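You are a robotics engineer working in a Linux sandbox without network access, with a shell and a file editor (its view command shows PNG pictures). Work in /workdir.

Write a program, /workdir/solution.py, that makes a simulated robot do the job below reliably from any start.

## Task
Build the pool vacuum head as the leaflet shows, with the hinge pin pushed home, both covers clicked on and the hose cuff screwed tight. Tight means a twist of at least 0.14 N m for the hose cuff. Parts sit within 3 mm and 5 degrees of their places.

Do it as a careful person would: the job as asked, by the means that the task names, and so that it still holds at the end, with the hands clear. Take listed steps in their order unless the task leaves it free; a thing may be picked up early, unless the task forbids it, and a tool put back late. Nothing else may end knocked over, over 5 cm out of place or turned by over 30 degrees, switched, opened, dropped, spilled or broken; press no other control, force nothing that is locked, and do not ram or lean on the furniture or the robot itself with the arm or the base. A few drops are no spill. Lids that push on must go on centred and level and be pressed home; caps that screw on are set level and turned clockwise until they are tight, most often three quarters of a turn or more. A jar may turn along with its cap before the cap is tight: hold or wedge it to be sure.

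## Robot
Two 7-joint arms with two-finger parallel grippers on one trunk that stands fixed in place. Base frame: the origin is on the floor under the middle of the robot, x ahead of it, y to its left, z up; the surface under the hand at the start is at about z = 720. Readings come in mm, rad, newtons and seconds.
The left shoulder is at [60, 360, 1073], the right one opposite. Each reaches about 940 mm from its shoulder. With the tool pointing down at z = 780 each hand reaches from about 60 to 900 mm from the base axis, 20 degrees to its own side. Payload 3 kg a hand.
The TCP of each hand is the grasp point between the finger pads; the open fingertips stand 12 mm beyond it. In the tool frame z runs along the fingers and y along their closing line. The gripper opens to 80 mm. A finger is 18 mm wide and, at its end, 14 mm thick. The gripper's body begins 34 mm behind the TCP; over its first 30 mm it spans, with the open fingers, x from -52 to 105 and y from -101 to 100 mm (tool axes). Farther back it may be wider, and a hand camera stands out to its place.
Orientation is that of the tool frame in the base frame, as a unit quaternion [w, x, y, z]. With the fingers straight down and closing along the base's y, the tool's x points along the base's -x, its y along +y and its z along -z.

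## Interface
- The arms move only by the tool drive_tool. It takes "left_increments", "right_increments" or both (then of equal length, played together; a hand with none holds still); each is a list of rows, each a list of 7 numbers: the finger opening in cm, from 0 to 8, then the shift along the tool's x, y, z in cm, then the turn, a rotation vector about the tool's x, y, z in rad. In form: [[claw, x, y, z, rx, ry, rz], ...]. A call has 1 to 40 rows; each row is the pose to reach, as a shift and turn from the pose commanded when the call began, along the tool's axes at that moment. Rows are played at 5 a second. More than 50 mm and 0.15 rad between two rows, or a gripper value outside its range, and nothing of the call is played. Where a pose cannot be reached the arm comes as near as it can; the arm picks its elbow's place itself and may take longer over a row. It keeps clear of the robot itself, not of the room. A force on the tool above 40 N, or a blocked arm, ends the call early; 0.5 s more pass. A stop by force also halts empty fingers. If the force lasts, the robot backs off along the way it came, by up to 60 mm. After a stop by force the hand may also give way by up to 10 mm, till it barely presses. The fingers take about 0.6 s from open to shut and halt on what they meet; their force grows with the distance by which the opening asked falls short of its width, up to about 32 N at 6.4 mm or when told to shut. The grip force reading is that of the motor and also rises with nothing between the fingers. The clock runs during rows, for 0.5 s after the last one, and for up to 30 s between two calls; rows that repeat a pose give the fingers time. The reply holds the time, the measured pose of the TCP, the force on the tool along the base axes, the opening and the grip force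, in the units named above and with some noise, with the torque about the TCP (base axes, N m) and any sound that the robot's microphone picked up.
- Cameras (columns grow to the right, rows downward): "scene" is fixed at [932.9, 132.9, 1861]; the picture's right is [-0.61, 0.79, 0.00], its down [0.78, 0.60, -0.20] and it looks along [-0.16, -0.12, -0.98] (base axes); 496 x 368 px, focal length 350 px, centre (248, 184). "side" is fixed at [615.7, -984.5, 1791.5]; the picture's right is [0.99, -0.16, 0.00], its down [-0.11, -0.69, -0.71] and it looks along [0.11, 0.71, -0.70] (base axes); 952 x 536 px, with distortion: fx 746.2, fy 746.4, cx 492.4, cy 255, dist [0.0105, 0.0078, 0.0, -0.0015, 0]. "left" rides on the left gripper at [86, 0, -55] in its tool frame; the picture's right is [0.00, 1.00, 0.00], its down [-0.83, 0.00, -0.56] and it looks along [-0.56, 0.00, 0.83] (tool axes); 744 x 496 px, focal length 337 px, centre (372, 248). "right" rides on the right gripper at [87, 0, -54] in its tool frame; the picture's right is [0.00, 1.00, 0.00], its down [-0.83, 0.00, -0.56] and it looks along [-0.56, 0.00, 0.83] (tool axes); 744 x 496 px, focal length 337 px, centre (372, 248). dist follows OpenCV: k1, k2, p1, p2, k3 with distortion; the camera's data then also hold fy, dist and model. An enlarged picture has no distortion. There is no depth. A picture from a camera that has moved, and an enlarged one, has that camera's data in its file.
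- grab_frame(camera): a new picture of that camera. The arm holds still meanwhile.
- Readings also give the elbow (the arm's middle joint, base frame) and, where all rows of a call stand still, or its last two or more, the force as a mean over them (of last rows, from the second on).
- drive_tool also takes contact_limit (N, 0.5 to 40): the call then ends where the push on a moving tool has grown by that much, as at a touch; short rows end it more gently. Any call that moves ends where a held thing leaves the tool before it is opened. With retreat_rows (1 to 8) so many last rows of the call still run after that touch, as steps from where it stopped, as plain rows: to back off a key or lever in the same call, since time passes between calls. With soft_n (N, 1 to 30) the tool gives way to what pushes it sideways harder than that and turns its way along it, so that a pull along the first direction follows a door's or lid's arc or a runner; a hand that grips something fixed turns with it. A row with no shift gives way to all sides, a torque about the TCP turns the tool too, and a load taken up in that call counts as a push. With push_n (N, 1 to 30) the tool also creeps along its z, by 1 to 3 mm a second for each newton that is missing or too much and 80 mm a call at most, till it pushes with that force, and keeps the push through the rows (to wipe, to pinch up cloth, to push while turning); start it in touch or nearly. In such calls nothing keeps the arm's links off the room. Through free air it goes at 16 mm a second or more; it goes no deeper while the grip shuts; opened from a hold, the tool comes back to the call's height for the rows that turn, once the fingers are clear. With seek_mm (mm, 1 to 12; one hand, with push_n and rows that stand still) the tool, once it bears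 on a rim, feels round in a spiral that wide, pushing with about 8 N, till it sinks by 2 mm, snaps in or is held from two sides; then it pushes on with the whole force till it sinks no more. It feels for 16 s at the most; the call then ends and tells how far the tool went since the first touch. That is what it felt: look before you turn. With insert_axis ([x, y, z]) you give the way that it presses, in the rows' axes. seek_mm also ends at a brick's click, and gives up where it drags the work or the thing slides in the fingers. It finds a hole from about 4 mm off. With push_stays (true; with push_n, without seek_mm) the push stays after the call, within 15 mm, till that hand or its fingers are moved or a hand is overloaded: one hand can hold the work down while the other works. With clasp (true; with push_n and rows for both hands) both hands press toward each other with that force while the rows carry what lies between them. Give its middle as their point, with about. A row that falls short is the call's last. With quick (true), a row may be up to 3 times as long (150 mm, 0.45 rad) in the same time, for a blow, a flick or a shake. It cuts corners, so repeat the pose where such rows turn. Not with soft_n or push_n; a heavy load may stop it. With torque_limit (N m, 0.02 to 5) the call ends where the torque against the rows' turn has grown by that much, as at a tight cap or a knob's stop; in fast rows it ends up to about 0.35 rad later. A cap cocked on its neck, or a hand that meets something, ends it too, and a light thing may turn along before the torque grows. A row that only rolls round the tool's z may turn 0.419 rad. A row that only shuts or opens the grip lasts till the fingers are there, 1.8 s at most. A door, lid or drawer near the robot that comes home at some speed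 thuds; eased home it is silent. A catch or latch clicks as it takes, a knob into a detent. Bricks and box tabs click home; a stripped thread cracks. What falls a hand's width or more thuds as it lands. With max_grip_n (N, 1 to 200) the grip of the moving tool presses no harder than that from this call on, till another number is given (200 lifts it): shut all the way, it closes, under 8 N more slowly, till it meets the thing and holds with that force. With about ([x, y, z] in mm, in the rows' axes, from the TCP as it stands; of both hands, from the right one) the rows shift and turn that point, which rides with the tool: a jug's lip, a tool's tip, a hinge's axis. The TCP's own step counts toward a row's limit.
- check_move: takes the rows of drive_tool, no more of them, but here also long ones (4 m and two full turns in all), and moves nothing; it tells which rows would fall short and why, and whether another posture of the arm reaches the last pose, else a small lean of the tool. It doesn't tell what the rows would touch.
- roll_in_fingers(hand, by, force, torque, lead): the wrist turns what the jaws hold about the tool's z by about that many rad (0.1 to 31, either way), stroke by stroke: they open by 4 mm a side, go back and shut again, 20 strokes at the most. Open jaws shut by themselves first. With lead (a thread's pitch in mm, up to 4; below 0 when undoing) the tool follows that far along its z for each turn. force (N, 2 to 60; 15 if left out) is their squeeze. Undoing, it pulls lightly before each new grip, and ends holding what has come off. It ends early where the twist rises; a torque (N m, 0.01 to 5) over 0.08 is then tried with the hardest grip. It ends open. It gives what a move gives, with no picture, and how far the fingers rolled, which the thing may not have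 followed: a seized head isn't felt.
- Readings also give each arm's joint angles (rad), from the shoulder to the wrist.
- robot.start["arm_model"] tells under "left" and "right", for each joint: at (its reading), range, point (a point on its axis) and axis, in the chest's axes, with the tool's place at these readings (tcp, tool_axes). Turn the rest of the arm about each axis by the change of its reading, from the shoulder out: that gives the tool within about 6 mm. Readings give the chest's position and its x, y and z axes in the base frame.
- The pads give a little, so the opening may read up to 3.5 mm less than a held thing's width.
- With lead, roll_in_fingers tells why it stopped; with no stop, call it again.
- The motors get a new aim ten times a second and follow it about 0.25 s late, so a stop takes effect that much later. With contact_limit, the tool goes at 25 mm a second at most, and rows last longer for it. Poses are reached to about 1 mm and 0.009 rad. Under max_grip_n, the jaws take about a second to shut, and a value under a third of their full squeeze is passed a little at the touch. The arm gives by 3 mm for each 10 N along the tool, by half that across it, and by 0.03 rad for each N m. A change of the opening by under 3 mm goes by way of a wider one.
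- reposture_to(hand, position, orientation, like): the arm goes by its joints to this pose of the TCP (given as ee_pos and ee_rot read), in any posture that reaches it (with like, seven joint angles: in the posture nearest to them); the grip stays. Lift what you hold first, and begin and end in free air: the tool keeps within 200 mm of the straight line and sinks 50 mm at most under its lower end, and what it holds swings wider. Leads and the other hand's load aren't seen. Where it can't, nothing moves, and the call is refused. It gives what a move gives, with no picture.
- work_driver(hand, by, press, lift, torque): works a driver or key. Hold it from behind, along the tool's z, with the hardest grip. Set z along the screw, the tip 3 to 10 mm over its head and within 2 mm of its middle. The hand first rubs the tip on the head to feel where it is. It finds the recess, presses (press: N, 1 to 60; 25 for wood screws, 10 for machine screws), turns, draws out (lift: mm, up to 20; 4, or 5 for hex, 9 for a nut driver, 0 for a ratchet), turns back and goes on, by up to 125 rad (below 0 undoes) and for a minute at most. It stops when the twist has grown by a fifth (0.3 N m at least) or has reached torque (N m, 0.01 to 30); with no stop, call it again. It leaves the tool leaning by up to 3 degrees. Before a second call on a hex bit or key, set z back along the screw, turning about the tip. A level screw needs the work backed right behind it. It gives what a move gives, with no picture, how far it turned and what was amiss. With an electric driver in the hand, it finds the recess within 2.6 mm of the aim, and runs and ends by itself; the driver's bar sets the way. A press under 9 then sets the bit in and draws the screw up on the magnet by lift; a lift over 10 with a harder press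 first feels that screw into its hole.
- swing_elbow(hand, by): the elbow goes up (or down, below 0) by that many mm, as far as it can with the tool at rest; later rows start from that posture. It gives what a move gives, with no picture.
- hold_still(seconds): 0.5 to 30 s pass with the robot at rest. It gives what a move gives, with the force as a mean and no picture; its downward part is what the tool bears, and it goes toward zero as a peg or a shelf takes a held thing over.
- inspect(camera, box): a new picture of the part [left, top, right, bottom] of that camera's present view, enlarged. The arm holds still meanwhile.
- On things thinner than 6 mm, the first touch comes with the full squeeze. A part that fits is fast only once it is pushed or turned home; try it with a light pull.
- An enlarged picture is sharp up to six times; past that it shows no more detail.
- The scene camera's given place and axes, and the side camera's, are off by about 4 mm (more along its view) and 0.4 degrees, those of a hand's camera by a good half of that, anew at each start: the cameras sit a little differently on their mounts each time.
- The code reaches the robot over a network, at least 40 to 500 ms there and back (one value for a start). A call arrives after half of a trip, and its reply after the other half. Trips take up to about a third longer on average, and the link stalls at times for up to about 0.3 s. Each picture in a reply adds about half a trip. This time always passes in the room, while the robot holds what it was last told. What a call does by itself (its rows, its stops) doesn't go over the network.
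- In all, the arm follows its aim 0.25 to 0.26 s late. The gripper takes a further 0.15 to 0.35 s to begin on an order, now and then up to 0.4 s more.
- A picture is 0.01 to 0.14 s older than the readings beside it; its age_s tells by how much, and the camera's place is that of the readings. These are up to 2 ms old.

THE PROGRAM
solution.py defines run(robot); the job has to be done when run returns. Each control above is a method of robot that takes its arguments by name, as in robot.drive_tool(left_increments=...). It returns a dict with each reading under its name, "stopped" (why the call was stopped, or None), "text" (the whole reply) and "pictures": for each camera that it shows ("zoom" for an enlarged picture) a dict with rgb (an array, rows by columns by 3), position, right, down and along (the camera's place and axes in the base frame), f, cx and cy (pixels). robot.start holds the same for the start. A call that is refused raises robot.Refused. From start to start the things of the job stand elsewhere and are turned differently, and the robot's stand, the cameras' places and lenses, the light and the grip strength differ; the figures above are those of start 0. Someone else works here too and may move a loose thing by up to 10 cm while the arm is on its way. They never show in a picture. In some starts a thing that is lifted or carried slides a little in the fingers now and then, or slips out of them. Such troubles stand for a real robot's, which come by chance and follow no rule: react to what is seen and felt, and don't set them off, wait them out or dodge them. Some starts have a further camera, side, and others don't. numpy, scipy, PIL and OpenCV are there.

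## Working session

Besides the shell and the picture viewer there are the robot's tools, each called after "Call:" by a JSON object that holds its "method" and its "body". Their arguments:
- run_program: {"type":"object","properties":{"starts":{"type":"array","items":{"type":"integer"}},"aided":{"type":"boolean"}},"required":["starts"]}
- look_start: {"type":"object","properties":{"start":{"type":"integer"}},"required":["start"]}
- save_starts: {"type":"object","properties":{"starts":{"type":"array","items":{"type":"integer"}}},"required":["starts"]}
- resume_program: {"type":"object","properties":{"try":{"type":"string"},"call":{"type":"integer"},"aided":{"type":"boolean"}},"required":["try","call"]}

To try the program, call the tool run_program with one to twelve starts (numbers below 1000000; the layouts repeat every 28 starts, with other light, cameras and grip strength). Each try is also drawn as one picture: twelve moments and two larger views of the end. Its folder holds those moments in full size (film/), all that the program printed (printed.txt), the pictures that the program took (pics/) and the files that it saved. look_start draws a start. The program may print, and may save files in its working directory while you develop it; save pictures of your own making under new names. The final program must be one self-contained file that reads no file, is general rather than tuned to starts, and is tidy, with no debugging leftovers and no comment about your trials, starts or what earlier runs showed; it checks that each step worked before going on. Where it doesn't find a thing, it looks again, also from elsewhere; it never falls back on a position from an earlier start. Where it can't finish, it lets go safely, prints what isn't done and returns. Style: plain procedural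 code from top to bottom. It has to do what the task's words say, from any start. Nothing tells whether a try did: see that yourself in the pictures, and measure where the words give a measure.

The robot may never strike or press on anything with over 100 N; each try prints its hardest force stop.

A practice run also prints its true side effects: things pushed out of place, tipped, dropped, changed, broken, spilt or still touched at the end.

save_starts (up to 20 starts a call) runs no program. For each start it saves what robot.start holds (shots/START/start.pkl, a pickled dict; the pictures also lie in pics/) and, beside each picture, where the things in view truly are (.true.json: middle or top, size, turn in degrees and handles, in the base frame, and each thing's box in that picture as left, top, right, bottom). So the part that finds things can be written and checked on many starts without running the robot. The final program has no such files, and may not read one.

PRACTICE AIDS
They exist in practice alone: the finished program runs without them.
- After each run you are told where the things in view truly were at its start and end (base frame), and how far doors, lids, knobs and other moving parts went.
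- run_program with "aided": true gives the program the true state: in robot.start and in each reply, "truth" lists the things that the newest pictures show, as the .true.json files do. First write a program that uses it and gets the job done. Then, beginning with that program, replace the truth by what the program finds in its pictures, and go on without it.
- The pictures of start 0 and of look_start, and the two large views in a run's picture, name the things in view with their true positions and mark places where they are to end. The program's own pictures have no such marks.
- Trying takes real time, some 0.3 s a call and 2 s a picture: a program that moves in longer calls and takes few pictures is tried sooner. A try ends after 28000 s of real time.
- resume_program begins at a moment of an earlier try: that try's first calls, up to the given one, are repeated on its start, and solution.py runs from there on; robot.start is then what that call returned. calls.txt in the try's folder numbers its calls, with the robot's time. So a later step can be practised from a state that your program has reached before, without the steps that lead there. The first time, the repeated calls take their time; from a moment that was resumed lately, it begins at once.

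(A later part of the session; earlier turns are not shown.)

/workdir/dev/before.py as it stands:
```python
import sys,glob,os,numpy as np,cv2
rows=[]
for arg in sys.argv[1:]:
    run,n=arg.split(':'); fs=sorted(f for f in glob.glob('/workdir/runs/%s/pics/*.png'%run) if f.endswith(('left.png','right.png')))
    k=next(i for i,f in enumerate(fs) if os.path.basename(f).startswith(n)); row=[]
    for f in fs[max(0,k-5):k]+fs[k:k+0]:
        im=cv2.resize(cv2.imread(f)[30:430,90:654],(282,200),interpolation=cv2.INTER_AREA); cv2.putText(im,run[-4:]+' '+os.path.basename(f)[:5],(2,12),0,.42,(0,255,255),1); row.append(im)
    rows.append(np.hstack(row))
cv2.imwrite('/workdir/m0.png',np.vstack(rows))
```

View /workdir/m1.png

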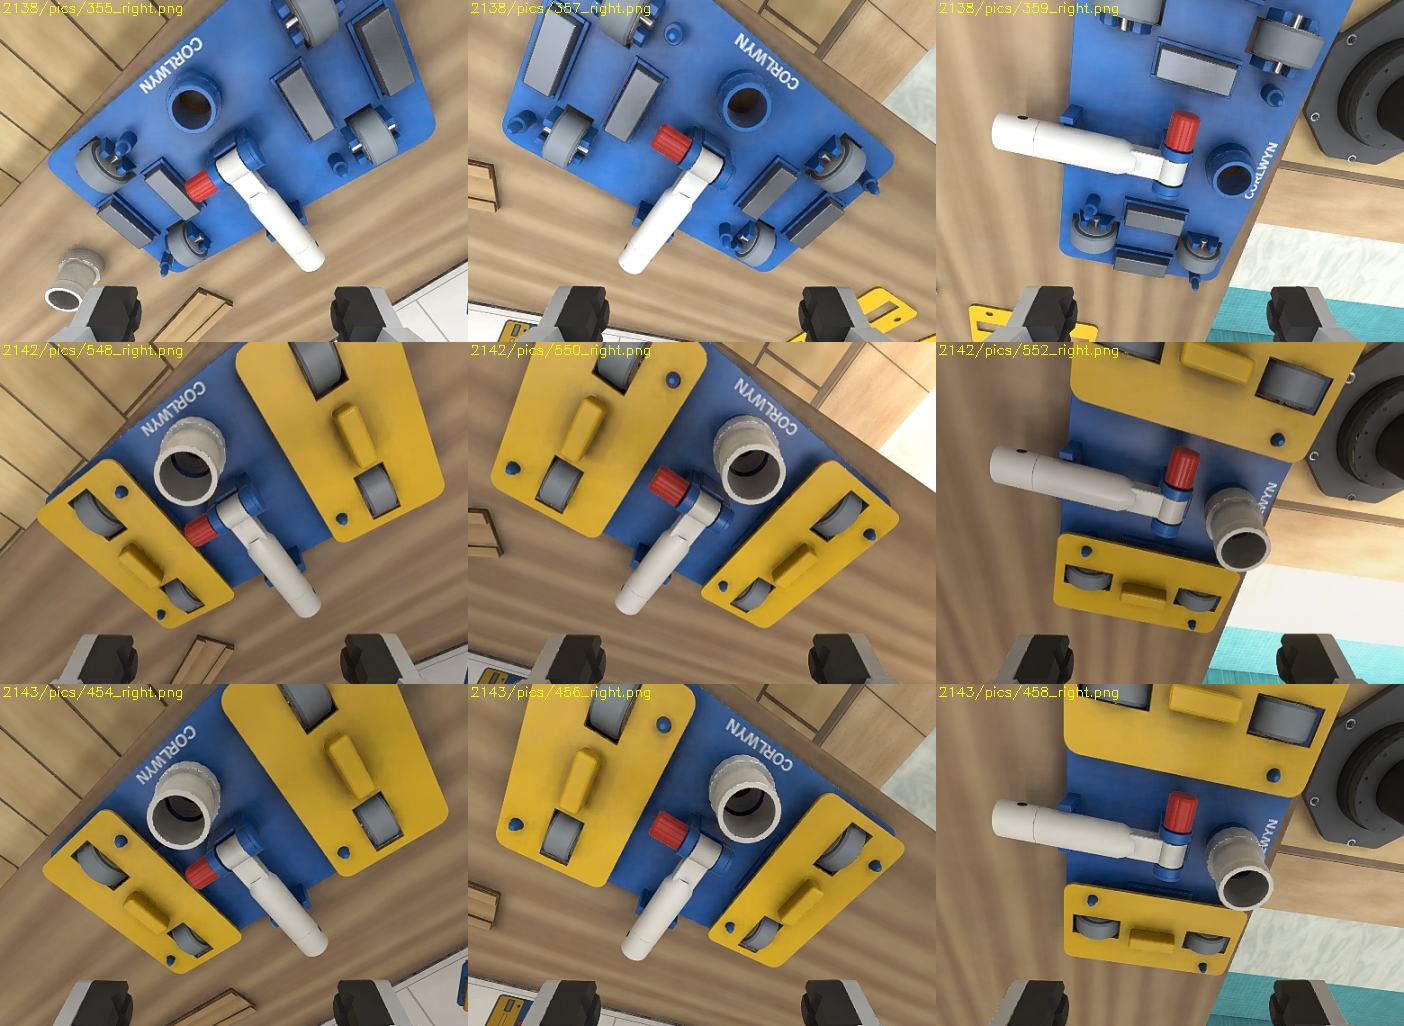

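```bash
cd /workdir && python dev/before.py 055_start2135:130 055_start2135:367 055_start2135:399 055_start2136:015 055_start2136:289 055_start2137:123 && cp m0.png m2.png && python dev/before.py 055_start2137:264 055_start2138:115 055_start2142:060 055_start2145:340 055_start2145:444
```

```text
(no output)
```

View /workdir/m2.png

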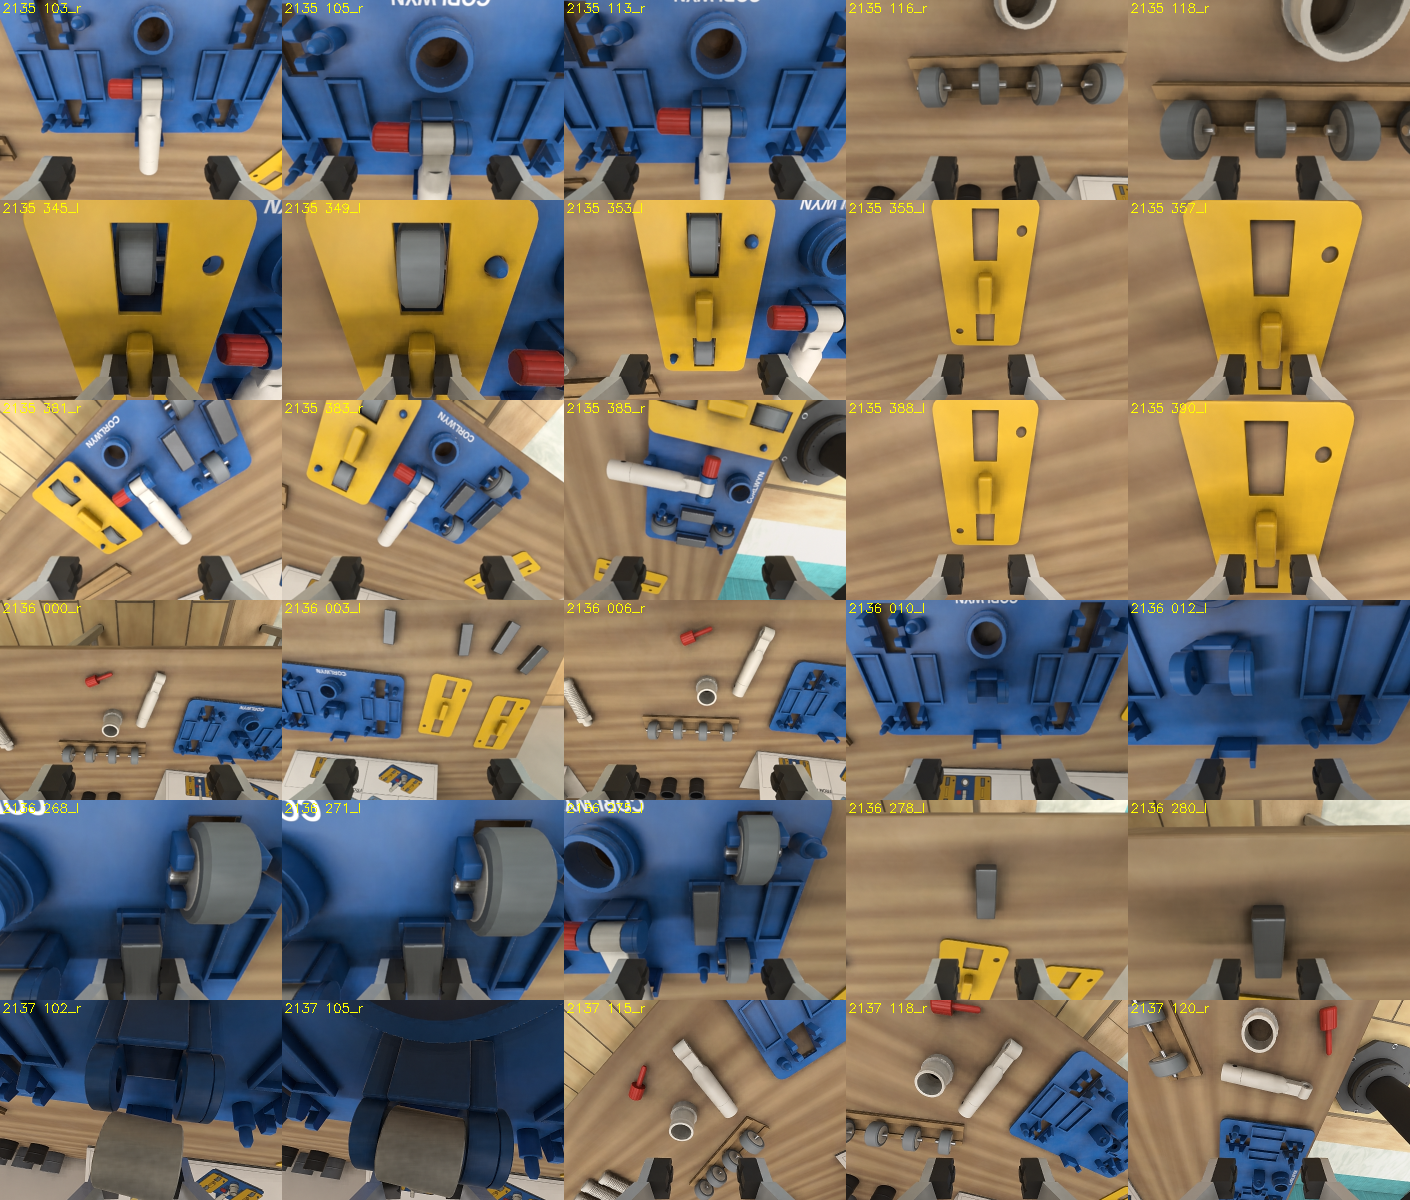

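View /workdir/m0.png

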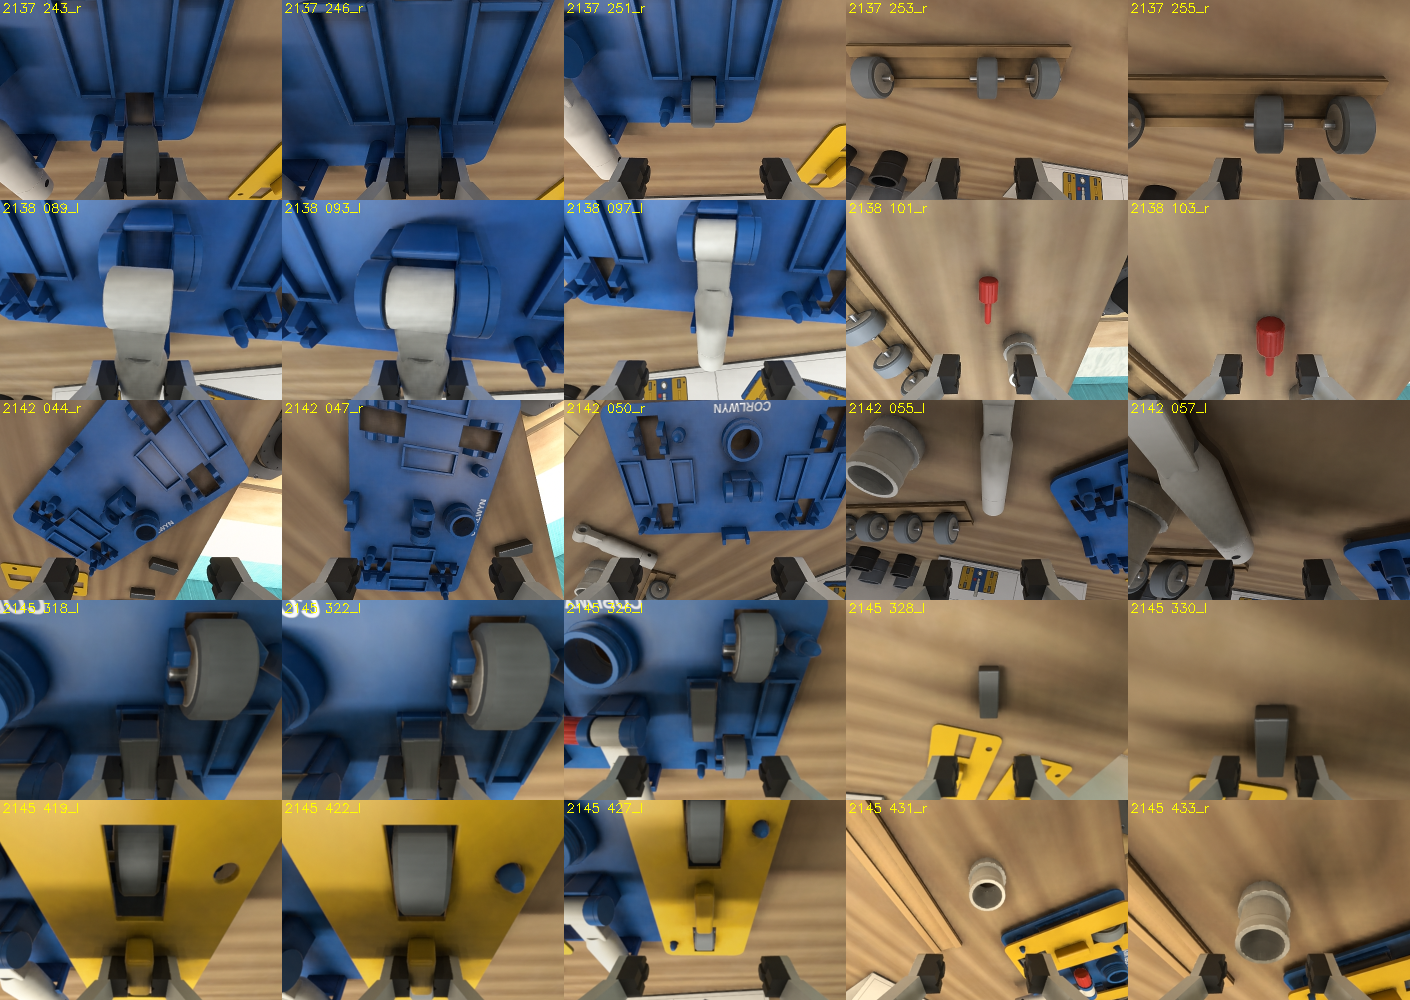

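```bash
cd /workdir && cmp solution.py dev/solution_055.py && echo same && wc -l solution.py && python3 -c "import ast;ast.parse(open('solution.py').read());print('ok')" && grep -n -i -E "open\(|truth|pickle|imwrite|\.save\(|debug|TODO|trial|start [0-9]" solution.py; ls -dt */ | head; ls -t runs 2>/dev/null | head -15
```

```text
same
1693 solution.py
ok
runs/
dev/
src/
shots/
pics/
start0/
055_start2142
055_start2137
055_start2145
055_start2144
055_start2135
055_start2138
055_start2143
055_start2136
055_start2139
055_start2141
055_start2140
055_start2146
054_start2083
054_start2068
054_start2132
```

```bash
cd /workdir && for d in runs/055_*; do echo "$d printed_bytes=$(wc -c < $d/printed.txt) calls=$(wc -l < $d/calls.txt) last: $(tail -1 $d/calls.txt | cut -c1-90)"; done
```

```text
runs/055_start2135 printed_bytes=0 calls=463 last: 463 849.9 s drive_tool
runs/055_start2136 printed_bytes=0 calls=416 last: 416 782.0 s drive_tool
runs/055_start2137 printed_bytes=0 calls=507 last: 507 963.9 s drive_tool
runs/055_start2138 printed_bytes=0 calls=424 last: 424 815.8 s drive_tool
runs/055_start2139 printed_bytes=0 calls=376 last: 376 764.4 s drive_tool
runs/055_start2140 printed_bytes=0 calls=372 last: 372 638.0 s drive_tool
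runs/055_start2141 printed_bytes=0 calls=381 last: 381 640.7 s drive_tool
runs/055_start2142 printed_bytes=0 calls=500 last: 500 1063.1 s drive_tool
runs/055_start2143 printed_bytes=0 calls=411 last: 411 770.7 s drive_tool
runs/055_start2144 printed_bytes=0 calls=434 last: 434 880.2 s drive_tool
runs/055_start2145 printed_bytes=0 calls=507 last: 507 938.3 s drive_tool
runs/055_start2146 printed_bytes=0 calls=377 last: 377 641.7 s drive_tool
```

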